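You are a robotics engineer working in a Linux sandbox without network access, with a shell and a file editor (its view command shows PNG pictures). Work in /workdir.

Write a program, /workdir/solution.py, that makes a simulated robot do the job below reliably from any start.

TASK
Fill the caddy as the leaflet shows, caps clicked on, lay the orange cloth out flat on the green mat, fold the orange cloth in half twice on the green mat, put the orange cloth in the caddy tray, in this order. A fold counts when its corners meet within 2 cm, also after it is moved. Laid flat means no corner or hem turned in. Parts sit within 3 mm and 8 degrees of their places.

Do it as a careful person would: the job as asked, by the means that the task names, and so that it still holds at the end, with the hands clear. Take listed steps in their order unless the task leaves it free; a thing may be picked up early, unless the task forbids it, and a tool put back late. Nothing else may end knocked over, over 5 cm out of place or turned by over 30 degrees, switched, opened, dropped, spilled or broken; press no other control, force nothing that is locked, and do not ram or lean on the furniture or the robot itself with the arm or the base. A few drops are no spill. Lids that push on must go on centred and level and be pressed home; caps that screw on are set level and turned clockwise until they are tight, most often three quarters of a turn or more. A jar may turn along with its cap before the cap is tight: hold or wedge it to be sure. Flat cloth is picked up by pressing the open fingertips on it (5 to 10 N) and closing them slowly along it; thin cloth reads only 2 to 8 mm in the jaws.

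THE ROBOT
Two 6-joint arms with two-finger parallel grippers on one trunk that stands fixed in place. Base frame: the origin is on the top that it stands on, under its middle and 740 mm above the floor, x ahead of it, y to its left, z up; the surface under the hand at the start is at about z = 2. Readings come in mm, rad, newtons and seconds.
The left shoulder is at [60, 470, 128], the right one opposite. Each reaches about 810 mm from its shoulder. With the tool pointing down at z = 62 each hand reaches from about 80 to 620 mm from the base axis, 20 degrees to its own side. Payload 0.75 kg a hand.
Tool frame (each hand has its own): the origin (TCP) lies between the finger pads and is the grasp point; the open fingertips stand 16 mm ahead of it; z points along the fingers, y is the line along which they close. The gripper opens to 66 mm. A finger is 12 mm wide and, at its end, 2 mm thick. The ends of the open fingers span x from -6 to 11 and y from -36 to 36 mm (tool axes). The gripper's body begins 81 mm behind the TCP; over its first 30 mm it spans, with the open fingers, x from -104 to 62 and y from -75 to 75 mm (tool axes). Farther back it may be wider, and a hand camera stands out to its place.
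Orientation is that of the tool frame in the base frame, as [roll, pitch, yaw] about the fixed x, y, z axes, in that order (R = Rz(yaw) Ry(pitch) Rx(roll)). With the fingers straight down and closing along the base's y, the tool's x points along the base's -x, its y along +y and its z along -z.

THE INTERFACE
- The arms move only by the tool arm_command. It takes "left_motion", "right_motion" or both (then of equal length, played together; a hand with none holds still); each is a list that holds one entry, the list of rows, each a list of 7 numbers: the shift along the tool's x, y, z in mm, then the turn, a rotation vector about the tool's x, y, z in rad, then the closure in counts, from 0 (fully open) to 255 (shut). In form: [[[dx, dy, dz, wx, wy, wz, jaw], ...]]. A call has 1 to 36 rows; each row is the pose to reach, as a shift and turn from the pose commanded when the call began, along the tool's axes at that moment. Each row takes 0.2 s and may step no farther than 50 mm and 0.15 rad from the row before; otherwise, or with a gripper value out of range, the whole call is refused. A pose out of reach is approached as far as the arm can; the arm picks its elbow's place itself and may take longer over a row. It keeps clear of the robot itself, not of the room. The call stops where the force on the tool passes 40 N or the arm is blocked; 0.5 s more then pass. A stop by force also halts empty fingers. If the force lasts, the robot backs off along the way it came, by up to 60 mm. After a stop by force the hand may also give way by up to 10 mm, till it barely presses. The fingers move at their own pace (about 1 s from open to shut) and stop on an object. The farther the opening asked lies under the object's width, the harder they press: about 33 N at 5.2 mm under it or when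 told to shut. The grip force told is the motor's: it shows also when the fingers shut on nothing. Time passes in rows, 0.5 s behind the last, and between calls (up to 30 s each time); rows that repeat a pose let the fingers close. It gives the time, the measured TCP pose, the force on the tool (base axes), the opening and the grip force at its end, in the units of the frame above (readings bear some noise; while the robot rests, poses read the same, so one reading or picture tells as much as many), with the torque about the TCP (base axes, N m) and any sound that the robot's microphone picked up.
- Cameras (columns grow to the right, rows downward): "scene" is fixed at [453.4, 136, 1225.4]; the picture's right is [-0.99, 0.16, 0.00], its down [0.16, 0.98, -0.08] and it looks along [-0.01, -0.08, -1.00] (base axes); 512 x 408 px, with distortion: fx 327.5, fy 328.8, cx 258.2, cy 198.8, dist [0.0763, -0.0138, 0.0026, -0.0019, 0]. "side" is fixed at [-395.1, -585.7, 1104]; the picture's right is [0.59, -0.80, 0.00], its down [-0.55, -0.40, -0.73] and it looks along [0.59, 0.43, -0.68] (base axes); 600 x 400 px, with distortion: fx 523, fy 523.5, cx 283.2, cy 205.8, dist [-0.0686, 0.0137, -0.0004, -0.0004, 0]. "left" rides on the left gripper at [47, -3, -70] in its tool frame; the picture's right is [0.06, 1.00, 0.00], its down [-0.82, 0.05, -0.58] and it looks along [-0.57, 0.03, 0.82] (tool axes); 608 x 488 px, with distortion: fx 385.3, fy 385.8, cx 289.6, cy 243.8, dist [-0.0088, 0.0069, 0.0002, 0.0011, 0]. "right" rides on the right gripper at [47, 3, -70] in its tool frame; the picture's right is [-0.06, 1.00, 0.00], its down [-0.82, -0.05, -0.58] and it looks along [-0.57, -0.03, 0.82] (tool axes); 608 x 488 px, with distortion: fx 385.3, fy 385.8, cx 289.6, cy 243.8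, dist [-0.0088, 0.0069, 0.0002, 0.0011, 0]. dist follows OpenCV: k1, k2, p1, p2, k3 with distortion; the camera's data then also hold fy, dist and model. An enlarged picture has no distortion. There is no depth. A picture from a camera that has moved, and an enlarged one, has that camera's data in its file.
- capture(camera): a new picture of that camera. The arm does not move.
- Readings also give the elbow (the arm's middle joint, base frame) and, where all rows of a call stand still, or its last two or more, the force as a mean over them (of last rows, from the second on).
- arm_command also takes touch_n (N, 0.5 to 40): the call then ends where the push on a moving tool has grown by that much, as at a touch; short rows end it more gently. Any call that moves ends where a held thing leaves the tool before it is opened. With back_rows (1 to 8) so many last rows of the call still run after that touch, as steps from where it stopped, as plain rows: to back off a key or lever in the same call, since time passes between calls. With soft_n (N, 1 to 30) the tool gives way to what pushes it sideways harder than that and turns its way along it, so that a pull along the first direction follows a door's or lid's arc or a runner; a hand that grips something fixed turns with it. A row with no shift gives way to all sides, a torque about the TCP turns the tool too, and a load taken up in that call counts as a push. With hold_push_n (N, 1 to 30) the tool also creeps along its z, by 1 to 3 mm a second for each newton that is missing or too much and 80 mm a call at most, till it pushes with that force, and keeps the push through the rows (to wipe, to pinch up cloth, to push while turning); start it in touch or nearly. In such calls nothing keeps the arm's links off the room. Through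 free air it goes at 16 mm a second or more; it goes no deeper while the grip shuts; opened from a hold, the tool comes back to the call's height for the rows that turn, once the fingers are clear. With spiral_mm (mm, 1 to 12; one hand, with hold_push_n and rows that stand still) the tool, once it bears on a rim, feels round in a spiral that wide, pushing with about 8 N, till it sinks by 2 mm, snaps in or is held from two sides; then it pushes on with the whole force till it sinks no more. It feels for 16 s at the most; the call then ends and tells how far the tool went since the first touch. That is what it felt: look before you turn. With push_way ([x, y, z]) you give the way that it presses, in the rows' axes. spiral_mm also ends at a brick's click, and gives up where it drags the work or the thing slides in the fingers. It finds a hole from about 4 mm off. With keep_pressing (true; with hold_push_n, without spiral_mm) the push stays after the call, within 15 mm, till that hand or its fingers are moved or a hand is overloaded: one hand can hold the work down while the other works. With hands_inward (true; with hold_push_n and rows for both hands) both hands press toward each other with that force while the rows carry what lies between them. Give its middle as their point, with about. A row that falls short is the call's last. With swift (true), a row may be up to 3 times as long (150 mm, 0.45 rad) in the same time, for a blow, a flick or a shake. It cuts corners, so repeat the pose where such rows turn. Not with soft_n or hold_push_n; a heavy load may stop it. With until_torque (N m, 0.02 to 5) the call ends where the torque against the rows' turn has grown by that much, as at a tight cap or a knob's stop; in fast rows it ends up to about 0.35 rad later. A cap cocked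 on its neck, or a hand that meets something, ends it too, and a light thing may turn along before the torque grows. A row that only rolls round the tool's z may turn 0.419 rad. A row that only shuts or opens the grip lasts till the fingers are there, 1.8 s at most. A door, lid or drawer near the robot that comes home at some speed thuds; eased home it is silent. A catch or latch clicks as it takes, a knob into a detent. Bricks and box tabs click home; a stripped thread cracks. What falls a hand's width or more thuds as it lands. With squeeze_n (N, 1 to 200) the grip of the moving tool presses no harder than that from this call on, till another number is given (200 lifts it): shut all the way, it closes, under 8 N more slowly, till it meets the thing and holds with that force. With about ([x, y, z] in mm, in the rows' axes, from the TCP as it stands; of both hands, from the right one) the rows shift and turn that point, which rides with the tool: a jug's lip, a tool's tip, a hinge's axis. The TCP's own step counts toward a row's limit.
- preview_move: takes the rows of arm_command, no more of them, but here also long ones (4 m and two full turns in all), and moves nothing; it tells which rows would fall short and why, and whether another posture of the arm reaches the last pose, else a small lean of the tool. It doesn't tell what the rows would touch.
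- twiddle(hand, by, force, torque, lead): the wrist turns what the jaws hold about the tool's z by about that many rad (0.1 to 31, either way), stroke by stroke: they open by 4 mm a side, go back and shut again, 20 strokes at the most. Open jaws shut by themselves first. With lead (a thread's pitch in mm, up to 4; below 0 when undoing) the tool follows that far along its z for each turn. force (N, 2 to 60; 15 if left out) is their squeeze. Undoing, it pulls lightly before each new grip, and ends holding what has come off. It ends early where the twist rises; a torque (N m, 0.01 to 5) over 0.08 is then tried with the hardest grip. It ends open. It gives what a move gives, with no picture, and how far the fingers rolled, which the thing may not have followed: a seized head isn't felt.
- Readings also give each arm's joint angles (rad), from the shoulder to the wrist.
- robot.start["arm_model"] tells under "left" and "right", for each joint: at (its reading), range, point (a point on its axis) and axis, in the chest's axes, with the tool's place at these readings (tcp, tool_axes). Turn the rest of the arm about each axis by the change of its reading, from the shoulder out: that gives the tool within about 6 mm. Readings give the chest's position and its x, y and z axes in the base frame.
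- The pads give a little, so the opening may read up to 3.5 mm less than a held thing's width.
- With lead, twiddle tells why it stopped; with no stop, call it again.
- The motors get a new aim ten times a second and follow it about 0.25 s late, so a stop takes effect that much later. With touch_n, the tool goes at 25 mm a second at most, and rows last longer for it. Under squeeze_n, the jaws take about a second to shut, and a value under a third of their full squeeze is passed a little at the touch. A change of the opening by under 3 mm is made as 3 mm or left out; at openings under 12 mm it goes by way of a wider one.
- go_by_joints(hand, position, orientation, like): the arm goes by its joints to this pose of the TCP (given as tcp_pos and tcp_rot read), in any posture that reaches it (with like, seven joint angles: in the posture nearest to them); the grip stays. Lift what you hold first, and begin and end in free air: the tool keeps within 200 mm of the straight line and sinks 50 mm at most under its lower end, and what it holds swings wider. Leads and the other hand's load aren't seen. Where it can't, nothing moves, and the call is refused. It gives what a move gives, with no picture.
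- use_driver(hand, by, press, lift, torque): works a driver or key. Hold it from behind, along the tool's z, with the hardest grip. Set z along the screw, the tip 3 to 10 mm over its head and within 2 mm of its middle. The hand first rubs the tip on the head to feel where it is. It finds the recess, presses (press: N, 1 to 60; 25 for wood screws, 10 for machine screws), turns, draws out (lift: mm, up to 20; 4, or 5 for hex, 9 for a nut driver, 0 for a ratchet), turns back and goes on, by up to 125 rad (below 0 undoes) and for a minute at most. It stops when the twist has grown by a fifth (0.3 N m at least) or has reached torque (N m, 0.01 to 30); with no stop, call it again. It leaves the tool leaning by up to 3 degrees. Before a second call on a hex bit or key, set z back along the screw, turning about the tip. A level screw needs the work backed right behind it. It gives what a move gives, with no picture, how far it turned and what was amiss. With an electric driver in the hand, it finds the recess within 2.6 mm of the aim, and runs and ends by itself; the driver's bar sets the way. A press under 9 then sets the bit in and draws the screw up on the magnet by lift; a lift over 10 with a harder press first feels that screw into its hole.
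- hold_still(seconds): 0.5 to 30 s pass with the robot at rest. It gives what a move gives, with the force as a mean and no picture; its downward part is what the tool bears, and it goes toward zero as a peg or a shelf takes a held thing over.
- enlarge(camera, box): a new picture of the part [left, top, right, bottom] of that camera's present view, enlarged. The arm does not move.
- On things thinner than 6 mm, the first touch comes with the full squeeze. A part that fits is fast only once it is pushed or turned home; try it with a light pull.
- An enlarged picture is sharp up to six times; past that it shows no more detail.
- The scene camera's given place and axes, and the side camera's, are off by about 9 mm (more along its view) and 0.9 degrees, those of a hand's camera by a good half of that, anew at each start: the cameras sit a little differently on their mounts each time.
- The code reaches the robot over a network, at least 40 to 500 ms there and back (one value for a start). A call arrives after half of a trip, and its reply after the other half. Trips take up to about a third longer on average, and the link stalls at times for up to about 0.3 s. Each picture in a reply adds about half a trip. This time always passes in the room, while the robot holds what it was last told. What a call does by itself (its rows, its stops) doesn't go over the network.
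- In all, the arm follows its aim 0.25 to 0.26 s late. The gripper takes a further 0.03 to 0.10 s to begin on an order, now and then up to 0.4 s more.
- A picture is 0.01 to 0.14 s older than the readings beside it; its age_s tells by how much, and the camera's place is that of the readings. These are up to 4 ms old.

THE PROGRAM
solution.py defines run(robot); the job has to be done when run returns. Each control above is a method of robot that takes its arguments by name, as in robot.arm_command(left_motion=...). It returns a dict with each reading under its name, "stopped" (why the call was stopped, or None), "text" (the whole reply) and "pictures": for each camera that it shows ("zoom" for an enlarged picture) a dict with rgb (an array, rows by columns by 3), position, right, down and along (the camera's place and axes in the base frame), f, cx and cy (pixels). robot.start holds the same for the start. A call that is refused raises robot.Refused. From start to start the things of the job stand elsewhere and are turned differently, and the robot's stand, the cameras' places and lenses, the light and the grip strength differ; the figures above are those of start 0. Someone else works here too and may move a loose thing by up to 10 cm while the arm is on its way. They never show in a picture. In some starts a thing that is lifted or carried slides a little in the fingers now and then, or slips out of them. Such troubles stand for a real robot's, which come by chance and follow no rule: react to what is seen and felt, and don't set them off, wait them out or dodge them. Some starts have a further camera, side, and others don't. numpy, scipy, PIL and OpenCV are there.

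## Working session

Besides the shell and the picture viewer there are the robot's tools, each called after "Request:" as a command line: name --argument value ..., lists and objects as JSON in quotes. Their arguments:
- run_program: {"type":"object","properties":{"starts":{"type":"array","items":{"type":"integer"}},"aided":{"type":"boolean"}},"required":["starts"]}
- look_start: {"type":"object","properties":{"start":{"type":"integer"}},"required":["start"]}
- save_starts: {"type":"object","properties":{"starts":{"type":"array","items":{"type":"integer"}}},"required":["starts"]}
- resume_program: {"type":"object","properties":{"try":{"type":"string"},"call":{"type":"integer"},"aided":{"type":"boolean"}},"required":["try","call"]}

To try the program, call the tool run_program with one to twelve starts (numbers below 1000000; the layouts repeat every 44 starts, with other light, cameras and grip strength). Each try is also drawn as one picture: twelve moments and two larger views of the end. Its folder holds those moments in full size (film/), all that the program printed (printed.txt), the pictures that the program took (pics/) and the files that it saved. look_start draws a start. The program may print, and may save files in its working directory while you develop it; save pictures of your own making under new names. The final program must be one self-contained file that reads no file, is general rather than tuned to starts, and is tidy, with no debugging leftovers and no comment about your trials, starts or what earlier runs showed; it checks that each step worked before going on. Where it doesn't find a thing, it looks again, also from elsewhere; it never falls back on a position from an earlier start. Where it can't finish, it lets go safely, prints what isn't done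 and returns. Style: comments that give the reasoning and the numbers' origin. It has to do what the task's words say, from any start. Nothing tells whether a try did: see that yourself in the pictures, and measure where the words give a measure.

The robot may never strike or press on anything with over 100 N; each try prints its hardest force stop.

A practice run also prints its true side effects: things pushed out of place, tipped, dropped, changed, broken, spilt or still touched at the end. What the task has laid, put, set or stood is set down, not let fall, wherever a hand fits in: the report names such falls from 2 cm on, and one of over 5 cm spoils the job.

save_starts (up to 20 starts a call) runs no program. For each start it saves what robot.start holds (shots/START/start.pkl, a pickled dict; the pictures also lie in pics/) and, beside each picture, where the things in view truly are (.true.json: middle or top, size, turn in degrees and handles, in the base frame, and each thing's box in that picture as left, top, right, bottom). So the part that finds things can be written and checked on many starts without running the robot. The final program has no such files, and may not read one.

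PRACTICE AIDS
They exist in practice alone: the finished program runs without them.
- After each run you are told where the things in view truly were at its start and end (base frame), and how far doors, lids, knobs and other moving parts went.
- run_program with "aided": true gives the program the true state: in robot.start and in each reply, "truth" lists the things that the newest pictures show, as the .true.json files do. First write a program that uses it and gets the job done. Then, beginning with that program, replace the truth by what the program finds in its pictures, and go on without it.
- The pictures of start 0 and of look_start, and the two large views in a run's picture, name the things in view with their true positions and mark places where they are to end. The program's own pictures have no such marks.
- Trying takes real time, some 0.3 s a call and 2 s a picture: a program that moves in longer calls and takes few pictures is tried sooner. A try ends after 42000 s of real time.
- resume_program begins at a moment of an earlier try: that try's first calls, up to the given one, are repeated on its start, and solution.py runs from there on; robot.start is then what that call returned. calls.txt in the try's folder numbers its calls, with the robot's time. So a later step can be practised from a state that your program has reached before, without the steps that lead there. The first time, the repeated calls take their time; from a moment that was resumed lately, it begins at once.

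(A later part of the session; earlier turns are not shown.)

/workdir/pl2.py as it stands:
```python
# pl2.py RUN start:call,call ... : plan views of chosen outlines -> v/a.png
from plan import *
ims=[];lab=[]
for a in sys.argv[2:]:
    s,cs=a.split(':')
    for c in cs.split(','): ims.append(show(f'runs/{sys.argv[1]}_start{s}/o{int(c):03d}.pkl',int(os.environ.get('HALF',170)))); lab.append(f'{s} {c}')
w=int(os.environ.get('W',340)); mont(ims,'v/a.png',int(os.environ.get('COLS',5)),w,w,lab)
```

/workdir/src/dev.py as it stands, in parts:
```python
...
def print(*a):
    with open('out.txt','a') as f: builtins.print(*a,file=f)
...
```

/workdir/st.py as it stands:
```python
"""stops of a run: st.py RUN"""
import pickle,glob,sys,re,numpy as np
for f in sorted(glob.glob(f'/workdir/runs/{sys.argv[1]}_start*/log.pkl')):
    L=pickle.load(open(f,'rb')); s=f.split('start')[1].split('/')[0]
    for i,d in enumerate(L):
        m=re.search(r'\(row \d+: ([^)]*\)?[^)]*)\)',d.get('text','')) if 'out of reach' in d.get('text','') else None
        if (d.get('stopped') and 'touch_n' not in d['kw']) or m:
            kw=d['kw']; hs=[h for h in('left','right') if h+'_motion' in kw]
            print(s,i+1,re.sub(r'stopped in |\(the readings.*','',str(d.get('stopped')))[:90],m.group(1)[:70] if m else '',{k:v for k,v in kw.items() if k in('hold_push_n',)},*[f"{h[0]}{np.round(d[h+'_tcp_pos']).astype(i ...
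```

Request:
run_program --starts '[2,9,10,14,19,22,26,38]' --aided true

```text
start 2: the program ran to its end; ended at 652 s after 376 calls; force stops 3, the hardest at 47 N; side effects: ck cloth is still touched; picture: runs/051_start2/film.png
truly, at the start (base frame, mm): screen spray middle [657.0, 304.0, 45.0], turned -129.0 degrees; putty pot middle [499.0, 484.0, 22.0], turned -152.0 degrees; red dust brush middle [663.0, 216.0, 39.0], turned -74.0 degrees; yellow swab tube middle [504.0, 308.0, 35.0], turned -109.0 degrees; teal spray cap middle [672.0, 74.0, 13.0], turned -77.0 degrees; purple pot cap middle [609.0, 366.0, 5.0], turned -14.0 degrees; black tube cap middle [547.0, 377.0, 7.0], turned -16.0 degrees; orange cloth middle [294.0, -376.0, 21.0], its own corners [[261.0, -414.0, 1.0], [331.0, -473.0, 1.0], [273.0, -443.0, 45.0], [328.0, -278.0, 1.0]], 22% lying open; green mat top [374.0, -40.0, 2.0], turned -90.0 degrees; caddy tray top [306.0, 280.0, 4.0], turned -90.0 degrees; yellow mended phone middle [467.0, 755.0, 77.0], turned -90.0 degrees; green mended phone middle [467.0, 675.0, 77.0], turned -90.0 degrees; test charger middle [345.0, 795.0, 19.0], turned -90.0 degrees; blue mended phone middle [467.0, 835.0, 77.0], turned -90.0 degrees; black mended phone middle [467.0, 595.0, 77.0], turned -90.0 degrees; charging lead plug middle [324.0, 602.0, 4.0], turned 0.0 degrees
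truly, at the end (base frame, mm): screen spray middle [657.0, 304.0, 45.0], turned -129.0 degrees; putty pot middle [499.0, 484.0, 22.0], turned -152.0 degrees; red dust brush middle [663.0, 216.0, 39.0], turned -74.0 degrees; yellow swab tube middle [504.0, 308.0, 35.0], turned -109.0 degrees; teal spray cap middle [672.0, 74.0, 13.0], turned -77.0 degrees; purple pot cap middle [609.0, 366.0, 5.0], turned -14.0 degrees; black tube cap middle [547.0, 377.0, 7.0], turned -16.0 degrees; orange cloth middle [279.0, -52.0, 99.0], its own corners [[295.0, -81.0, 167.0], [272.0, -68.0, 34.0], [289.0, -35.0, 11.0], [263.0, -91.0, 58.0]], 10% lying open; green mat top [374.0, -40.0, 2.0], turned -90.0 degrees; caddy tray top [306.0, 280.0, 4.0], turned -90.0 degrees; care caddy middle [337.0, 280.0, 12.0], turned -90.0 degrees; caddy leaflet middle [646.0, -285.0, 133.0], turned -90.0 degrees

start 9: the program ran to its end; ended at 352 s after 233 calls; force stops 0; side effects: none; picture: runs/051_start9/film.png
truly, at the start (base frame, mm): screen spray middle [560.0, 211.0, 45.0], turned -65.0 degrees; putty pot middle [559.0, 459.0, 22.0], turned -73.0 degrees; red dust brush middle [542.0, 346.0, 39.0], turned -116.0 degrees; yellow swab tube middle [657.0, 203.0, 35.0], turned 74.0 degrees; teal spray cap middle [474.0, 450.0, 13.0], turned -63.0 degrees; purple pot cap middle [633.0, 7.0, 5.0], turned -84.0 degrees; black tube cap middle [635.0, 327.0, 7.0], turned 54.0 degrees; orange cloth middle [354.0, -392.0, 23.0], its own corners [[329.0, -436.0, 1.0], [405.0, -491.0, 1.0], [346.0, -469.0, 20.0], [328.0, -303.0, 1.0]], 21% lying open; green mat top [374.0, -40.0, 2.0], turned -90.0 degrees; caddy tray top [306.0, 280.0, 4.0], turned -90.0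 degrees; test charger middle [345.0, 795.0, 19.0], turned -90.0 degrees; yellow mended phone middle [467.0, 755.0, 77.0], turned -90.0 degrees; green mended phone middle [467.0, 675.0, 77.0], turned -90.0 degrees; blue mended phone middle [467.0, 835.0, 77.0], turned -90.0 degrees; charging lead plug middle [282.0, 602.0, 4.0], turned 0.0 degrees; charging lead plug middle [246.0, 602.0, 4.0], turned 0.0 degrees
truly, at the end (base frame, mm): screen spray middle [560.0, 211.0, 45.0], turned -65.0 degrees; putty pot middle [559.0, 459.0, 22.0], turned -73.0 degrees; red dust brush middle [542.0, 346.0, 39.0], turned -116.0 degrees; yellow swab tube middle [657.0, 203.0, 35.0], turned 74.0 degrees; teal spray cap middle [474.0, 450.0, 13.0], turned -63.0 degrees; purple pot cap middle [633.0, 7.0, 5.0], turned -84.0 degrees; black tube cap middle [635.0, 327.0, 7.0], turned 54.0 degrees; orange cloth middle [312.0, 287.0, 7.0], its own corners [[281.0, 198.0, 7.0], [270.0, 201.0, 7.0], [270.0, 202.0, 5.0], [278.0, 212.0, 12.0]], 27% lying open; green mat top [374.0, -40.0, 2.0], turned -90.0 degrees; caddy tray top [306.0, 281.0, 4.0], turned -90.0 degrees; white charging lead middle [225.0, 494.0, 2.0]; white charging lead middle [303.0, 494.0, 2.0]; care caddy middle [337.0, 281.0, 12.0], turned -90.0 degrees; charging lead plug middle [204.0, 602.0, 4.0], turned 0.0 degrees; white charging lead middle [381.0, 494.0, 2.0]; charging lead plug middle [246.0, 602.0, 4.0], turned 0.0 degrees

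start 10: the program ran to its end; ended at 261 s after 162 calls; force stops 2, the hardest at 44 N; side effects: ck cloth is still touched; picture: runs/051_start10/film.png
truly, at the start (base frame, mm): screen spray middle [661.0, 253.0, 45.0], turned -46.0 degrees; putty pot middle [625.0, -15.0, 22.0], turned 48.0 degrees; red dust brush middle [581.0, 103.0, 39.0], turned -122.0 degrees; yellow swab tube middle [577.0, 416.0, 35.0], turned 78.0 degrees; teal spray cap middle [543.0, 273.0, 13.0], turned -173.0 degrees; purple pot cap middle [538.0, 167.0, 5.0], turned 30.0 degrees; black tube cap middle [475.0, 413.0, 7.0], turned -12.0 degrees; orange cloth middle [324.0, -454.0, 23.0], its own corners [[289.0, -455.0, 1.0], [329.0, -543.0, 1.0], [270.0, -472.0, 40.0], [378.0, -355.0, 2.0]], 19% lying open; green mat top [374.0, -90.0, 2.0], turned -90.0 degrees; caddy tray top [306.0, 230.0, 4.0], turned -90.0 degrees; test charger middle [345.0, 745.0, 19.0], turned -90.0 degrees; yellow mended phone middle [467.0, 705.0, 77.0], turned -90.0 degrees; blue mended phone middle [467.0, 785.0, 77.0], turned -90.0 degrees; green mended phone middle [467.0, 625.0, 77.0], turned -90.0 degrees; white mended phone middle [467.0, 865.0, 77.0], turned -90.0 degrees; black mended phone middle [467.0, 545.0, 77.0], turned -90.0 degrees
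truly, at the end (base frame, mm): screen spray middle [661.0, 253.0, 45.0], turned -46.0 degrees; putty pot middle [625.0, -15.0, 22.0], turned 48.0 degrees; red dust brush middle [581.0, 103.0, 39.0], turned -122.0 degrees; yellow swab tube middle [577.0, 416.0, 35.0], turned 78.0 degrees; teal spray cap middle [543.0, 273.0, 13.0], turned -173.0 degrees; purple pot cap middle [538.0, 167.0, 5.0], turned 30.0 degrees; black tube cap middle [475.0, 413.0, 7.0], turned -12.0 degrees; orange cloth middle [271.0, -57.0, 68.0], its own corners [[268.0, -111.0, 9.0], [232.0, -41.0, 5.0], [280.0, -116.0, 3.0], [299.0, -63.0, 194.0]], 17% lying open; green mat top [374.0, -90.0, 2.0], turned -90.0 degrees; caddy tray top [306.0, 230.0, 4.0], turned -90.0 degrees; care caddy middle [337.0, 230.0, 12.0], turned -90.0 degrees; white charging lead middle [225.0, 444.0, 2.0]

start 14: the program ran to its end; ended at 438 s after 248 calls; force stops 0; side effects: none; picture: runs/051_start14/film.png
truly, at the start (base frame, mm): screen spray middle [506.0, 259.0, 45.0], turned -78.0 degrees; putty pot middle [670.0, 296.0, 22.0], turned 136.0 degrees; red dust brush middle [524.0, 202.0, 39.0], turned -87.0 degrees; yellow swab tube middle [524.0, 508.0, 35.0], turned 11.0 degrees; teal spray cap middle [695.0, 86.0, 13.0], turned -30.0 degrees; purple pot cap middle [565.0, 392.0, 5.0], turned 52.0 degrees; black tube cap middle [594.0, 86.0, 7.0], turned 19.0 degrees; orange cloth middle [421.0, -372.0, 23.0], its own corners [[379.0, -409.0, 1.0], [418.0, -478.0, 1.0], [376.0, -410.0, 45.0], [470.0, -321.0, 1.0]], 19% lying open; green mat top [374.0, -40.0, 2.0], turned -90.0 degrees; caddy tray top [306.0, 280.0, 4.0], turned -90.0 degrees; yellow mended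 phone middle [467.0, 755.0, 77.0], turned -90.0 degrees; green mended phone middle [467.0, 675.0, 77.0], turned -90.0 degrees; test charger middle [345.0, 795.0, 19.0], turned -90.0 degrees; blue mended phone middle [467.0, 835.0, 77.0], turned -90.0 degrees; black mended phone middle [467.0, 595.0, 77.0], turned -90.0 degrees; charging lead plug middle [324.0, 602.0, 4.0], turned 0.0 degrees
truly, at the end (base frame, mm): screen spray middle [506.0, 259.0, 45.0], turned -78.0 degrees; putty pot middle [670.0, 296.0, 22.0], turned 136.0 degrees; red dust brush middle [524.0, 202.0, 39.0], turned -87.0 degrees; yellow swab tube middle [524.0, 508.0, 35.0], turned 11.0 degrees; teal spray cap middle [695.0, 86.0, 13.0], turned -30.0 degrees; purple pot cap middle [565.0, 392.0, 5.0], turned 52.0 degrees; black tube cap middle [594.0, 86.0, 7.0], turned 19.0 degrees; orange cloth middle [317.0, 288.0, 8.0], its own corners [[283.0, 198.0, 9.0], [283.0, 201.0, 6.0], [286.0, 200.0, 5.0], [271.0, 219.0, 19.0]], 26% lying open; green mat top [374.0, -40.0, 2.0], turned -90.0 degrees; caddy tray top [306.0, 281.0, 4.0], turned -90.0 degrees; white charging lead middle [225.0, 494.0, 2.0]; white charging lead middle [303.0, 494.0, 2.0]; care caddy middle [337.0, 281.0, 12.0], turned -90.0 degrees; charging lead plug middle [204.0, 602.0, 4.0], turned 0.0 degrees; white charging lead middle [381.0, 494.0, 2.0]; charging lead plug middle [246.0, 602.0, 4.0], turned 0.0 degrees

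start 19: the program ran to its end; ended at 306 s after 189 calls; force stops 0; side effects: none; picture: runs/051_start19/film.png
truly, at the start (base frame, mm): screen spray middle [699.0, 282.0, 45.0], turned 176.0 degrees; putty pot middle [658.0, 363.0, 22.0], turned -29.0 degrees; red dust brush middle [547.0, 263.0, 39.0], turned -75.0 degrees; yellow swab tube middle [508.0, 252.0, 35.0], turned -173.0 degrees; teal spray cap middle [502.0, 379.0, 13.0], turned 120.0 degrees; purple pot cap middle [485.0, 478.0, 5.0], turned -19.0 degrees; black tube cap middle [686.0, 82.0, 7.0], turned 86.0 degrees; orange cloth middle [356.0, -383.0, 25.0], its own corners [[330.0, -424.0, 1.0], [412.0, -464.0, 1.0], [356.0, -461.0, 21.0], [365.0, -308.0, 1.0]], 20% lying open; green mat top [374.0, -40.0, 2.0], turned -90.0 degrees; caddy tray top [306.0, 280.0, 4.0], turned -90.0 degrees; test charger middle [345.0, 795.0, 19.0], turned -90.0 degrees; yellow mended phone middle [467.0, 755.0, 77.0], turned -90.0 degrees; green mended phone middle [467.0, 675.0, 77.0], turned -90.0 degrees; blue mended phone middle [467.0, 835.0, 77.0], turned -90.0 degrees; charging lead plug middle [282.0, 602.0, 4.0], turned 0.0 degrees; charging lead plug middle [324.0, 602.0, 4.0], turned 0.0 degrees
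truly, at the end (base frame, mm): screen spray middle [699.0, 282.0, 45.0], turned 176.0 degrees; putty pot middle [658.0, 363.0, 22.0], turned -29.0 degrees; red dust brush middle [547.0, 263.0, 39.0], turned -75.0 degrees; yellow swab tube middle [508.0, 252.0, 35.0], turned -173.0 degrees; teal spray cap middle [502.0, 379.0, 13.0], turned 120.0 degrees; purple pot cap middle [485.0, 478.0, 5.0], turned -19.0 degrees; black tube cap middle [686.0, 82.0, 7.0], turned 86.0 degrees; orange cloth middle [316.0, 291.0, 8.0], its own corners [[289.0, 206.0, 7.0], [287.0, 200.0, 7.0], [284.0, 200.0, 6.0], [286.0, 207.0, 8.0]], 26% lying open; green mat top [374.0, -40.0, 2.0], turned -90.0 degrees; caddy tray top [306.0, 281.0, 4.0], turned -90.0 degrees; white charging lead middle [225.0, 494.0, 2.0]; white charging lead middle [303.0, 494.0, 2.0]; care caddy middle [337.0, 281.0, 12.0], turned -90.0 degrees; charging lead plug middle [204.0, 602.0, 4.0], turned 0.0 degrees; white charging lead middle [381.0, 494.0, 2.0]; charging lead plug middle [246.0, 602.0, 4.0], turned 0.0 degrees

start 22: the program ran to its end; ended at 333 s after 197 calls; force stops 0; side effects: none; picture: runs/051_start22/film.png
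truly, at the start (base frame, mm): screen spray middle [578.0, 436.0, 45.0], turned 147.0 degrees; putty pot middle [495.0, 419.0, 22.0], turned -105.0 degrees; red dust brush middle [691.0, 193.0, 39.0], turned -90.0 degrees; yellow swab tube middle [664.0, 59.0, 35.0], turned 82.0 degrees; teal spray cap middle [680.0, 261.0, 13.0], turned -9.0 degrees; purple pot cap middle [534.0, 332.0, 5.0], turned -100.0 degrees; black tube cap middle [606.0, 118.0, 7.0], turned -120.0 degrees; orange cloth middle [316.0, -370.0, 20.0], its own corners [[283.0, -399.0, 1.0], [365.0, -457.0, 1.0], [299.0, -436.0, 21.0], [313.0, -280.0, 1.0]], 20% lying open; green mat top [374.0, -40.0, 2.0], turned -90.0 degrees; caddy tray top [306.0, 280.0, 4.0], turned -90.0 degrees; test charger middle [345.0, 795.0, 19.0], turned -90.0 degrees; yellow mended phone middle [467.0, 755.0, 77.0], turned -90.0 degrees; green mended phone middle [467.0, 675.0, 77.0], turned -90.0 degrees; blue mended phone middle [467.0, 835.0, 77.0], turned -90.0 degrees; charging lead plug middle [324.0, 602.0, 4.0], turned 0.0 degrees; charging lead plug middle [282.0, 602.0, 4.0], turned 0.0 degrees
truly, at the end (base frame, mm): screen spray middle [578.0, 436.0, 45.0], turned 147.0 degrees; putty pot middle [495.0, 419.0, 22.0], turned -105.0 degrees; red dust brush middle [691.0, 193.0, 39.0], turned -90.0 degrees; yellow swab tube middle [664.0, 59.0, 35.0], turned 82.0 degrees; teal spray cap middle [680.0, 261.0, 13.0], turned -9.0 degrees; purple pot cap middle [534.0, 332.0, 5.0], turned -100.0 degrees; black tube cap middle [606.0, 118.0, 7.0], turned -120.0 degrees; orange cloth middle [311.0, 293.0, 8.0], its own corners [[288.0, 206.0, 6.0], [278.0, 204.0, 6.0], [278.0, 203.0, 5.0], [274.0,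 219.0, 9.0]], 25% lying open; green mat top [374.0, -40.0, 2.0], turned -90.0 degrees; caddy tray top [306.0, 281.0, 4.0], turned -90.0 degrees; white charging lead middle [225.0, 494.0, 2.0]; white charging lead middle [303.0, 494.0, 2.0]; care caddy middle [337.0, 281.0, 12.0], turned -90.0 degrees; charging lead plug middle [204.0, 602.0, 4.0], turned 0.0 degrees; white charging lead middle [381.0, 494.0, 2.0]; charging lead plug middle [246.0, 602.0, 4.0], turned 0.0 degrees

start 26: the program ran to its end; ended at 111 s after 60 calls; force stops 2, the hardest at 48 N; side effects: ck cloth is still touched; picture: runs/051_start26/film.png
truly, at the start (base frame, mm): screen spray middle [660.0, 297.0, 45.0], turned 61.0 degrees; putty pot middle [688.0, 61.0, 22.0], turned -71.0 degrees; red dust brush middle [600.0, 271.0, 39.0], turned -101.0 degrees; yellow swab tube middle [629.0, 79.0, 35.0], turned 121.0 degrees; teal spray cap middle [524.0, 273.0, 13.0], turned -169.0 degrees; purple pot cap middle [522.0, 198.0, 5.0], turned 103.0 degrees; black tube cap middle [626.0, 201.0, 7.0], turned -59.0 degrees; orange cloth middle [350.0, -439.0, 21.0], its own corners [[340.0, -459.0, 1.0], [418.0, -509.0, 17.0], [354.0, -506.0, 21.0], [366.0, -367.0, 5.0]], 20% lying open; green mat top [374.0, -90.0, 2.0], turned -90.0 degrees; caddy tray top [306.0, 230.0, 4.0], turned -90.0 degrees; yellow mended phone middle [467.0, 705.0, 77.0], turned -90.0 degrees; blue mended phone middle [467.0, 785.0, 77.0], turned -90.0 degrees; test charger middle [345.0, 745.0, 19.0], turned -90.0 degrees; green mended phone middle [467.0, 625.0, 77.0], turned -90.0 degrees; white mended phone middle [467.0, 865.0, 77.0], turned -90.0 degrees; black mended phone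 middle [467.0, 545.0, 77.0], turned -90.0 degrees
truly, at the end (base frame, mm): screen spray middle [660.0, 297.0, 45.0], turned 61.0 degrees; putty pot middle [688.0, 61.0, 22.0], turned -71.0 degrees; red dust brush middle [600.0, 271.0, 39.0], turned -101.0 degrees; yellow swab tube middle [629.0, 79.0, 35.0], turned 121.0 degrees; teal spray cap middle [524.0, 273.0, 13.0], turned -169.0 degrees; purple pot cap middle [522.0, 198.0, 5.0], turned 103.0 degrees; black tube cap middle [626.0, 201.0, 7.0], turned -59.0 degrees; orange cloth middle [247.0, -73.0, 90.0], its own corners [[277.0, -49.0, 3.0], [285.0, -87.0, 177.0], [331.0, -86.0, 35.0], [221.0, -77.0, 8.0]], 16% lying open; green mat top [374.0, -90.0, 2.0], turned -90.0 degrees; caddy tray top [306.0, 230.0, 4.0], turned -90.0 degrees; care caddy middle [337.0, 230.0, 12.0], turned -90.0 degrees

start 38: the program ran to its end; ended at 633 s after 386 calls; force stops 3, the hardest at 45 N; side effects: none; picture: runs/051_start38/film.png
truly, at the start (base frame, mm): screen spray middle [619.0, 83.0, 45.0], turned -108.0 degrees; putty pot middle [523.0, 134.0, 22.0], turned 31.0 degrees; red dust brush middle [509.0, 207.0, 39.0], turned -100.0 degrees; yellow swab tube middle [463.0, 348.0, 35.0], turned 18.0 degrees; teal spray cap middle [685.0, 154.0, 13.0], turned -50.0 degrees; purple pot cap middle [696.0, 227.0, 5.0], turned -83.0 degrees; black tube cap middle [686.0, 109.0, 7.0], turned 69.0 degrees; orange cloth middle [315.0, -457.0, 21.0], its own corners [[271.0, -486.0, 1.0], [320.0, -558.0, 1.0], [276.0, -512.0, 46.0], [389.0, -376.0, 4.0]], 20% lying open; green mat top [374.0, -140.0, 2.0], turned -90.0 degrees; caddy tray top [306.0, 180.0, 4.0], turned -90.0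 degrees; yellow mended phone middle [467.0, 655.0, 77.0], turned -90.0 degrees; blue mended phone middle [467.0, 735.0, 77.0], turned -90.0 degrees; test charger middle [345.0, 695.0, 19.0], turned -90.0 degrees; green mended phone middle [467.0, 575.0, 77.0], turned -90.0 degrees; white mended phone middle [467.0, 815.0, 77.0], turned -90.0 degrees; black mended phone middle [467.0, 495.0, 77.0], turned -90.0 degrees
truly, at the end (base frame, mm): screen spray middle [619.0, 83.0, 45.0], turned -108.0 degrees; putty pot middle [523.0, 134.0, 22.0], turned 31.0 degrees; red dust brush middle [509.0, 207.0, 39.0], turned -100.0 degrees; yellow swab tube middle [463.0, 348.0, 35.0], turned 18.0 degrees; teal spray cap middle [685.0, 154.0, 13.0], turned -50.0 degrees; purple pot cap middle [696.0, 227.0, 5.0], turned -83.0 degrees; black tube cap middle [686.0, 109.0, 7.0], turned 69.0 degrees; orange cloth middle [309.0, -79.0, 4.0], its own corners [[178.0, -220.0, 1.0], [433.0, -204.0, 11.0], [440.0, 57.0, 4.0], [173.0, 52.0, 3.0]], 96% lying open; green mat top [374.0, -140.0, 2.0], turned -90.0 degrees; caddy tray top [306.0, 180.0, 4.0], turned -90.0 degrees; care caddy middle [337.0, 180.0, 12.0], turned -90.0 degrees; white charging lead middle [303.0, 394.0, 2.0]; white charging lead middle [381.0, 394.0, 2.0]
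```

```bash
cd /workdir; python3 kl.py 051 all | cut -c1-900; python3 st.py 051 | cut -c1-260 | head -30
```

```text
2  #38[0.18/0.22] trailc1:4. far7.7c3:25 !a move was stopped: stopped in r #58[0.12/0.15] trailc1:20. far1.3c3:2 !a hand has no room there #90[0.23/0.21] trailc1:32 !the cloth is not where it was #113[0.23/0.21] trailc1:73 !the cloth is not where it was #138[0.24/0.21] trailc1:34 !the cloth is not where it was #161[0.23/0.21] trailc1:20. far1.5c3:2x.t318/225 apex0.6c0:6.t187/169 #228[0.67/0.69] trailc0:2. far0.2c2:2.t342/278 apex4.5c3:6.t195/174 #284[0.81/0.83] trailc0:4. far0.9c2:3.t347/289 apex4.3c3:4 !a hand has no room there #325[0.41/0.44] trailc0:26xxx !the pinch missed the cloth #364[0.41/0.44] trailc0:71. far3.4c2:19 !a move was stopped: stopped in r
9  #38[0.17/0.21] trailc1:3. far0.7c3:2.t352/294 apex1.0c0:6.t203/183 #94[0.93/0.96] SMOOTH #110[0.97/0.97] SMOOTH #128[0.97/0.98] SMOOTH #144[0.98/1.0] SMOOTH #161[0.97/0.98] FLAT. box [281. 146.] fill 0.950 hidden 46 box [137. 139.] fill 0.969 hidden 0 box [151. 142.] fill 0.930 hidden 0 END
10  #38[0.17/0.19] trailc1:2. far0.8c3:7 !a hand has no room there #65[0.26/0.24] trailc1:45 !the cloth is not where it was #84[0.26/0.24] trailc1:46 !the cloth is not where it was #103[0.26/0.24] trailc3:6. far0.6c1:3.t343/262 apex0.3c2:2 !a hand has no room there #147[0.55/0.56] trailc3:6. far4.1c1:27 !a move was stopped: stopped in r
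14  #38[0.16/0.19] trailc1:7. far1.7c3:3.t327/216 apex1.0c0:12.t222/192 #97[0.72/0.74] P(c2:3 c1:2).t207/179 #123[0.94/0.96] SMOOTH #141[0.98/1.0] SMOOTH #159[0.99/0.99] SMOOTH #177[0.98/0.99] FLATx. box [283. 147.] fill 0.959 hidden 37 box [138. 137.] fill 0.964 hidden 0 box [149. 138.] fill 0.953 hidden 0 END
19  #38[0.16/0.2] trailc1:2. far0.6c3:2.t340/281 apex0.6c0:2.t201/186 #94[0.94/0.95] SMOOTH #110[0.97/0.98] SMOOTH #128[0.98/0.99] FLAT. box [280. 146.] fill 0.954 hidden 52 box [136. 137.] fill 0.949 hidden 0 box [150. 137.] fill 0.941 hidden 0 END
22  #38[0.16/0.2] trailc1:2. far0.7c3:2.t348/291 apex0.3c2:2.t225/199 #92[0.90/0.91] SMOOTH #108[0.96/0.97] SMOOTH #125[0.96/0.97] FLAT. box [281. 143.] fill 0.964 hidden 31 box [135. 137.] fill 0.979 hidden 0 box [149. 137.] fill 0.932 hidden 0 END
26  #38[0.19/0.2] trailc1:20x. far4.9c3:3 !a move was stopped: stopped in r
38  #38[0.18/0.2] trailc1:7. far0.8c3:3.t331/237 apex0.4c2:2.t210/198 #95[0.64/0.68] trailc2:3x. far2.7c0:93 !a move was stopped: stopped in r #128[0.14/0.16] trailc0:77. far2.6c2:37 !a move was stopped: stopped in r #150[0.18/0.22] trailc0:67. far1.7c0:25.t247/191 apex1.6c3:5 !a hand has no room there #189[0.33/0.34] trailc2:33. far3.1c0:38 !a move was stopped: stopped in r #210[0.16/0.18] trailc1:17x. far0.7c3:8.t335/254 apex1.0c0:2.t198/178 #272[0.86/0.88] P(c3:1 c0:3).t197/192 #299[0.91/0.93] SMOOTH #316[0.94/0.95] SMOOTH #332[0.94/0.96] SMOOTH #348[0.95/0.97] SMOOTH #365[0.96/0.97] P(c3:2 c0:3).t195/190
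10 161 row 18 (right hand): the force on the tool passed its limit at 44 N  the arm would meet the other arm; short by 25.0 mm and 0.07 rad)
right {} r[272,-70,373]F[3,6,7]n20
10 162 row 12 (right hand): the force on the tool passed its limit at 43 N   {} r[291,-70,220]F[-1,0,-5]n15
2 49 row 18 (right hand): the force on the tool passed its limit at 44 N  the arm would meet the other arm; short by 21.0 mm and 0.07 rad)
right {} r[262,-73,380]F[4,6,6]n20
2 375 row 18 (right hand): the force on the tool passed its limit at 47 N  the arm would meet the other arm; short by 18.0 mm and 0.07 rad)
right {} r[261,-66,378]F[0,1,-1]n20
2 376 row 12 (right hand): the force on the tool passed its limit at 43 N   {} r[278,-66,230]F[-2,-2,-4]n16
26 59 row 18 (right hand): the force on the tool passed its limit at 48 N  the arm would meet the other arm; short by 18.0 mm and 0.07 rad)
right {} r[266,-87,368]F[5,8,6]n20
26 60 row 11 (right hand): the force on the tool passed its limit at 42 N   {} r[281,-88,224]F[0,3,-3]n15
38 118 row 18 (right hand): the force on the tool passed its limit at 45 N  the arm would meet the other arm; short by 15.0 mm and 0.035 rad)
righ {} r[258,-74,378]F[3,6,7]n20
38 140 row 18 (right hand): the force on the tool passed its limit at 44 N  the arm would meet the other arm; short by 16.0 mm and 0.035 rad)
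righ {} r[261,-75,370]F[5,8,7]n20
38 200 row 18 (right hand): the force on the tool passed its limit at 45 N  the arm would meet the other arm; short by 16.0 mm and 0.035 rad)
righ {} r[261,-71,372]F[5,7,8]n20
```

```bash
cd /workdir && for s in 2 10 14 26 38; do echo -n "$s: "; ls runs/051_start$s/o*.pkl | sed 's/.*o\([0-9]*\).pkl/\1/' | tr '\n' ' '; echo; done; python3 kl.py 051 2,10 'far|apex|setback' | cut -c1-150 | head -32
```

```text
2: 038 048 058 069 090 113 138 161 172 205 228 240 259 284 296 317 325 364 374 
10: 038 048 065 084 103 116 139 147 160 
14: 038 048 073 097 123 141 159 177 210 230 248 
26: 038 058 
38: 038 048 070 095 117 128 139 150 161 181 189 199 210 228 248 272 299 316 332 348 365 
2 
  #48 far 7.7 c3:25/0.00 [66.0, 2.0] [[198,-269,1],[231,-419,10],[262,-183,3],[209,-175,3]] 0.2863.0
  #49 setback a move was stopped: stopped in row 18 (right hand): the force on the tool passed its limit at 44 N (the readings are from after the stop
  #69 far 1.3 c3:2/0.62 [66.0, 2.3] [[201,-277,16],[270,-410,22],[144,-240,18],[171,-199,1]] 0.253.0
  #69 setback a hand has no room there [66.0, 2.3] [[201,-277,16],[270,-410,22],[144,-240,18],[171,-199,1]] 0.253.0
  #92 setback the cloth is not where it was [66.0, 66.0] [[200,-276,17],[273,-411,20],[138,-240,13],[171,-200,1]] 0.2143.0
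  #116 setback the cloth is not where it was [66.0, 66.0] [[200,-276,17],[273,-411,20],[138,-240,13],[171,-200,1]] 0.2143.0
  #140 setback the cloth is not where it was [66.0, 66.0] [[200,-276,17],[273,-411,20],[138,-240,13],[171,-200,1]] 0.2143.0
  #172 far 1.5 c3:2/0.50 [66.0, 1.7] [[184,-221,1],[218,-388,1],[249,-249,3],[200,-118,3]] 0.3436.0
  #205 apex 0.6 c0:6/0.97 [1.6, 65.8] [[253,-70,7],[376,-174,15],[420,-72,4],[455,58,22]] 0.4352.0
  #240 far 0.2 c2:2/1.00 [66.0, 1.6] [[232,-429,20],[277,-213,3],[143,-69,1],[240,-175,3]] 0.4452.0
  #259 apex 4.5 c3:6/0.01 [1.7, 65.8] [[465,-289,3],[347,-117,3],[428,63,12],[266,-133,3]] 0.5438.0
  #296 far 0.9 c2:3/0.88 [65.8, 1.9] [[231,-416,10],[202,-263,15],[225,-69,5],[184,-193,1]] 0.3733.0
  #317 apex 4.3 c3:4/0.02 [2.0, 65.9] [[414,-299,1],[319,-137,3],[422,53,23],[284,-101,4]] 0.4438.0
  #317 setback a hand has no room there [2.0, 65.9] [[414,-299,1],[319,-137,3],[422,53,23],[284,-101,4]] 0.4438.0
  #356 setback the pinch missed the cloth [66.0, 66.0] [[442,-292,4],[319,-137,3],[444,63,7],[284,-101,4]] 0.4428.0
  #374 far 3.4 c2:19/0.04 [66.0, 1.8] [[212,-411,1],[178,-229,13],[289,-122,16],[150,-244,4]] 0.3343.0
  #375 setback a move was stopped: stopped in row 18 (right hand): the force on the tool passed its limit at 47 N (the readings are from after the sto
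10 
  #48 far 0.8 c3:7/0.93 [65.9, 2.7] [[200,-324,1],[237,-422,1],[174,-378,37],[233,-223,7]] 0.2266.0
  #48 setback a hand has no room there [65.9, 2.7] [[200,-324,1],[237,-422,1],[174,-378,37],[233,-223,7]] 0.2266.0
  #67 setback the cloth is not where it was [65.9, 65.5] [[199,-324,1],[237,-423,1],[175,-364,36],[232,-222,6]] 0.2453.0
  #86 setback the cloth is not where it was [65.9, 65.5] [[199,-324,1],[237,-423,1],[175,-364,36],[232,-222,6]] 0.2453.0
  #116 far 0.6 c1:3/0.97 [65.9, 2.0] [[236,-231,3],[172,-103,1],[191,-187,3],[239,-416,9]] 0.3446.0
  #139 apex 0.3 c2:2/1.00 [8.2, 65.9] [[364,-123,3],[411,72,5],[265,-54,3],[415,-254,7]] 0.5434.0
  #139 setback a hand has no room there [8.2, 65.9] [[364,-123,3],[411,72,5],[265,-54,3],[415,-254,7]] 0.5434.0
  #160 far 4.1 c1:27/0.02 [65.9, 2.3] [[222,-245,4],[176,-129,3],[236,-280,3],[237,-397,11]] 0.3940.0
  #161 setback a move was stopped: stopped in row 18 (right hand): the force on the tool passed its limit at 44 N (the readings are from after the sto
```

```bash
cd /workdir && HALF=200 W=300 COLS=5 python3 pl2.py 051 2:48,69,172,205,228 10:48,116,139 26:58 38:48 14:48,73,97 38:70,95 9:73,94 22:71,92 19:94 2>&1 | tail -1; ls runs/051_start{9,22}/o*.pkl | head -12 | tr '\n' ' '
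```

```text
FileNotFoundError: [Errno 2] No such file or directory: 'runs/051_start9/o073.pkl'
runs/051_start22/o038.pkl runs/051_start22/o048.pkl runs/051_start22/o068.pkl runs/051_start22/o092.pkl runs/051_start22/o108.pkl runs/051_start22/o125.pkl runs/051_start22/o150.pkl runs/051_start22/o176.pkl runs/051_start22/o197.pkl runs/051_start9/o038.pkl runs/051_start9/o048.pkl runs/051_start9/o069.pkl 
```

```bash
cd /workdir && HALF=200 W=300 COLS=5 python3 pl2.py 051 2:48,69,172,205,228 10:48,116,139 26:58 38:48 14:48,73,97 38:70,95 9:69,94 22:68,92 19:94 2>&1 | tail -1
```

```text
(no output)
```

View /workdir/v/a.png

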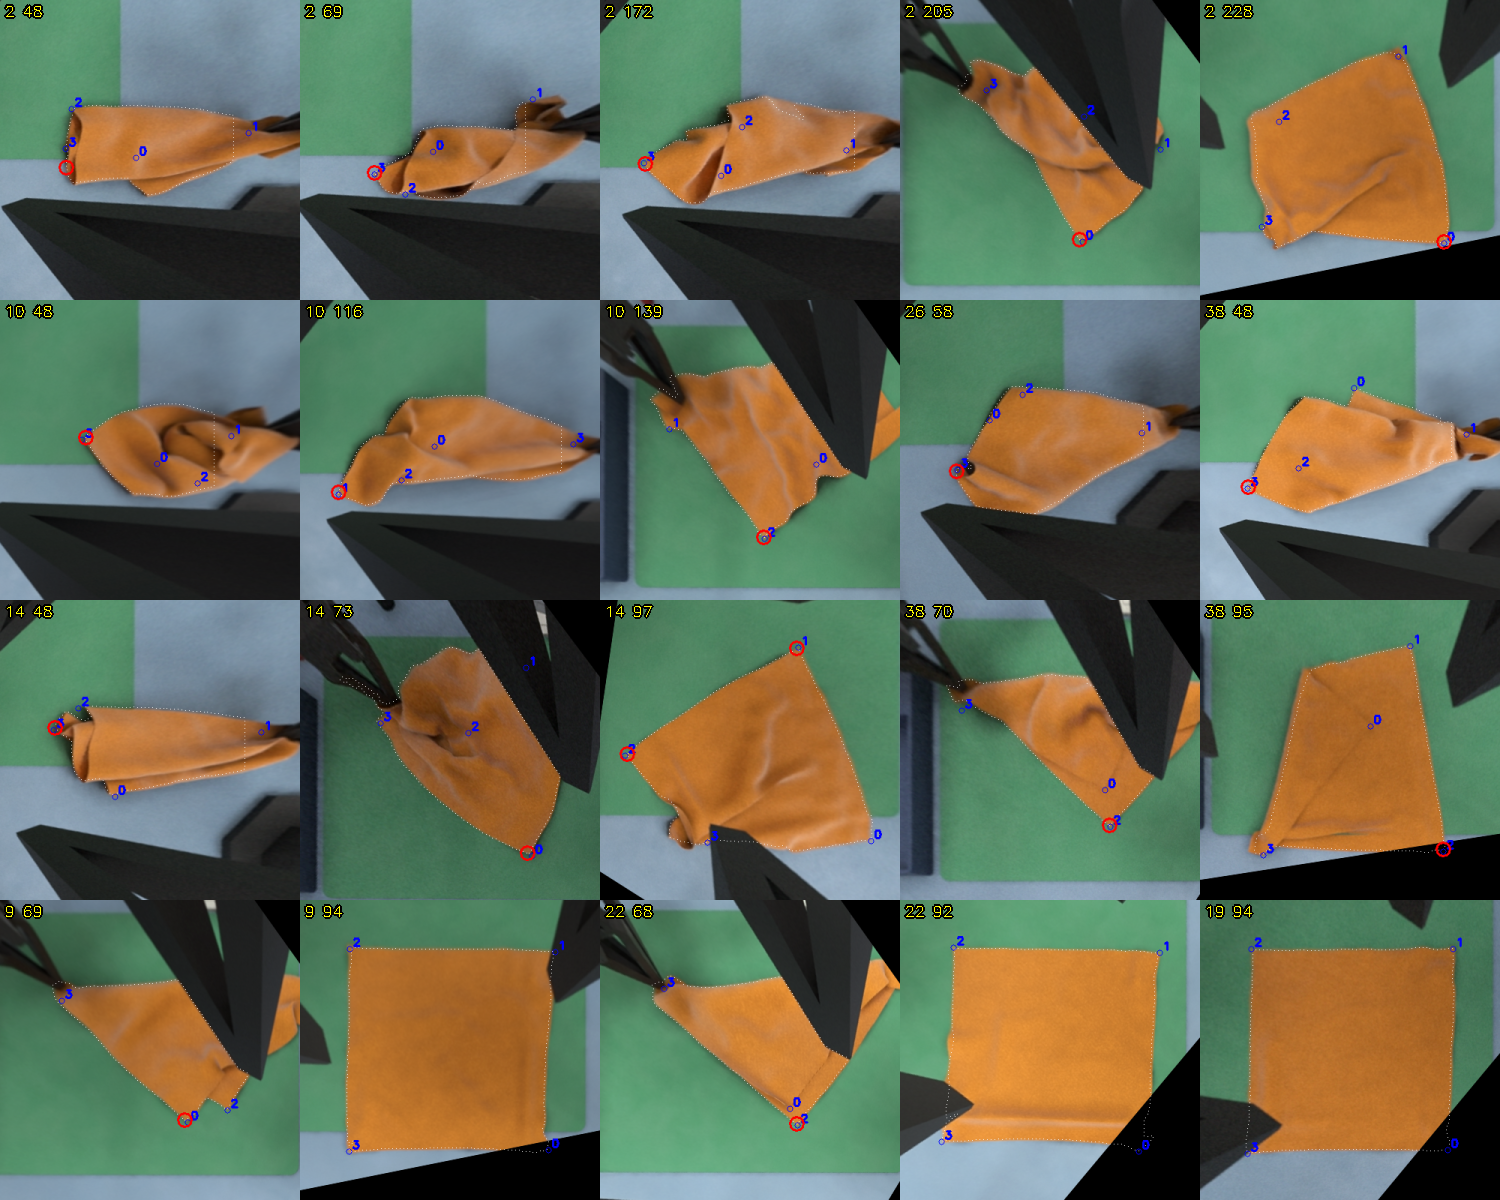

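```bash
cd /workdir && cat > t33.py <<'E'
import glob,re,json,numpy as np,sys
for run in sys.argv[1].split(','):
  for d in sorted(glob.glob(f'runs/{run}_start*')):
    L=[l.split('|') for l in open(d+'/out.txt') if l.startswith('K ')]
    try: i=[k for k,p in enumerate(L) if p[1].startswith('trail')][0]; j=[k for k,p in enumerate(L) if k>i and re.match('far|square',p[1])][0]
    except IndexError: continue
    m=re.match(r'(\[\[.*\]\]) (\S+) (\S+)',L[j][3]); C=np.array(json.loads(m[1])); c=int(L[i][1].split()[1][1]); sh=[json.loads(p[2])[1] for p in L[i:j] if p[1].startswith('shut')]
    print(d[5:],L[i][1].split()[1],sh,'dists',np.linalg.norm(C-C[c],axis=1).round().astype(int)[[(c+1)%4,(c+2)%4,(c+3)%4]],m[2],m[3])
E
python3 t33.py 047,050,051
```

```text
047_start10 c3:5/0.88 [1.6] dists [198 243 112] 0.32 38.0
047_start12 c1:3/0.90 [2.0] dists [231 335 250] 0.44 36.0
047_start14 c1:5/0.92 [1.8] dists [214 352 222] 0.51 29.0
047_start19 c1:3/0.90 [0.0, 1.6] dists [179 109 185] 0.48 28.0
047_start2 c1:3/0.93 [5.3] dists [221 280 128] 0.43 46.0
047_start22 c1:2/0.84 [1.9] dists [178 309 157] 0.49 33.0
047_start38 c1:7/0.80 [1.9] dists [156 298 164] 0.45 32.0
047_start4 c1:3/0.79 [2.1] dists [206 327 191] 0.44 36.0
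050_start10 c3:4/0.80 [5.5] dists [135 193 152] 0.19 54.0
050_start14 c1:3/0.97 [1.8] dists [223 295 173] 0.59 33.0
050_start19 c1:3/0.89 [2.4] dists [ 66 283 172] 0.3 40.0
050_start2 c1:4/0.89 [7.0] dists [205 306 167] 0.43 32.0
050_start22 c1:2/0.78 [1.9] dists [186 310 191] 0.39 32.0
050_start38 c1:5/0.89 [4.5] dists [254 277 143] 0.48 36.0
050_start4 c3:2/0.92 [7.4] dists [106 170 161] 0.2 47.0
050_start7 c1:17/0.31 [5.6] dists [ 40 234 132] 0.29 53.0
050_start9 c3:3/0.90 [2.4] dists [199 209 105] 0.36 31.0
051_start10 c1:2/0.09 [8.2] dists [ 85 199 105] 0.22 66.0
051_start14 c1:7/0.94 [2.1] dists [247 278 214] 0.29 49.0
051_start19 c1:2/0.81 [1.8] dists [116 328 247] 0.45 42.0
051_start2 c1:4/0.91 [2.0] dists [238 245 154] 0.28 63.0
051_start22 c1:2/0.86 [5.8] dists [248 328 207] 0.44 34.0
051_start26 c1:20/0.05 [0.0, 2.3] dists [166 250 204] 0.37 38.0
051_start38 c1:7/0.90 [4.0] dists [229 301 162] 0.37 49.0
051_start9 c1:3/0.88 [6.0] dists [176 348 245] 0.46 40.0
```

```bash
cd /workdir && HALF=190 W=300 COLS=5 python3 pl2.py 051 2:240,259,284,296,317 38:228,248,272,299,365 2>&1 | tail -1; python3 kl.py 051 9,38,14 'square' | cut -c1-90 | head -30
```

```text
9 
  #38 square 0.172 sides [ 72. 170.  52. 172.] flaws [1.  3.1 0.9 4.7] off 296 hidden 0 [6
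  #94 square 0.936 sides [270. 268. 263. 262.] flaws [0.5 0.5 2.8 2.2] off 54 hidden 0 [66
  #110 square 0.975 sides [276. 271. 275. 265.] flaws [0.4 1.1 1.8 0.7] off 11 hidden 0 [6
  #128 square 0.978 sides [276. 266. 274. 270.] flaws [0.5 0.5 1.7 1.1] off 9 hidden 0 [66
  #144 square 0.984 sides [276. 273. 276. 264.] flaws [0.4 0.9 1.9 1.4] off 12 hidden 6 [6
  #161 square 0.971 sides [275. 267. 274. 268.] flaws [0.4 1.1 1.4 1. ] off 16 hidden 0 [6
38 
  #38 square 0.181 sides [ 84. 187.  48. 147.] flaws [1.7 0.9 2.6 4.9] off 335 hidden 0 [6
  #95 square 0.645 sides [253. 135. 273. 252.] flaws [3.7 0.7 0.9 4.5] off 119 hidden 0 [6
  #128 square 0.142 sides [158.  50. 127.  54.] flaws [2.  8.1 2.2 1. ] off 133 hidden 0 [
  #150 square 0.188 sides [139. 111.  98. 112.] flaws [1.6 3.2 5.2 2.3] off 130 hidden 0 [
  #189 square 0.330 sides [160. 266.  80. 170.] flaws [3.  4.6 4.5 0.9] off 128 hidden 0 [
  #210 square 0.164 sides [ 68.  77. 131. 132.] flaws [5.5 2.9 0.7 2.3] off 122 hidden 0 [
  #272 square 0.868 sides [255. 261. 238. 270.] flaws [1.9 3.5 1.5 1.1] off 83 hidden 0 [6
  #299 square 0.914 sides [266. 262. 251. 269.] flaws [1.8 3.5 1.4 1.7] off 62 hidden 0 [6
  #316 square 0.942 sides [271. 271. 268. 262.] flaws [1.2 1.5 1.3 1.1] off 21 hidden 0 [6
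  #332 square 0.947 sides [270. 255. 274. 273.] flaws [1.4 4.5 1.  0.4] off 11 hidden 0 [6
  #348 square 0.955 sides [269. 267. 277. 267.] flaws [1.3 2.3 1.9 0.5] off 10 hidden 1 [6
  #365 square 0.967 sides [270. 264. 262. 270.] flaws [1.  4.1 0.8 0.5] off 50 hidden 0 [6
14 
  #38 square 0.168 sides [106. 200.  41. 164.] flaws [3.2 0.7 2.2 3.7] off 284 hidden 0 [6
  #97 square 0.725 sides [137. 266. 271. 253.] flaws [0.6 0.4 1.6 1.9] off 79 hidden 0 [66
  #123 square 0.946 sides [247. 275. 268. 256.] flaws [1.2 1.  0.4 3.7] off 66 hidden 0 [6
  #141 square 0.984 sides [271. 266. 273. 274.] flaws [0.9 0.9 2.  1.1] off 10 hidden 0 [6
  #159 square 0.990 sides [271. 268. 276. 271.] flaws [1.6 1.1 1.  1. ] off 29 hidden 0 [6
  #177 square 0.983 sides [272. 267. 273. 272.] flaws [1.  1.  0.6 1. ] off 8 hidden 0 [66
```

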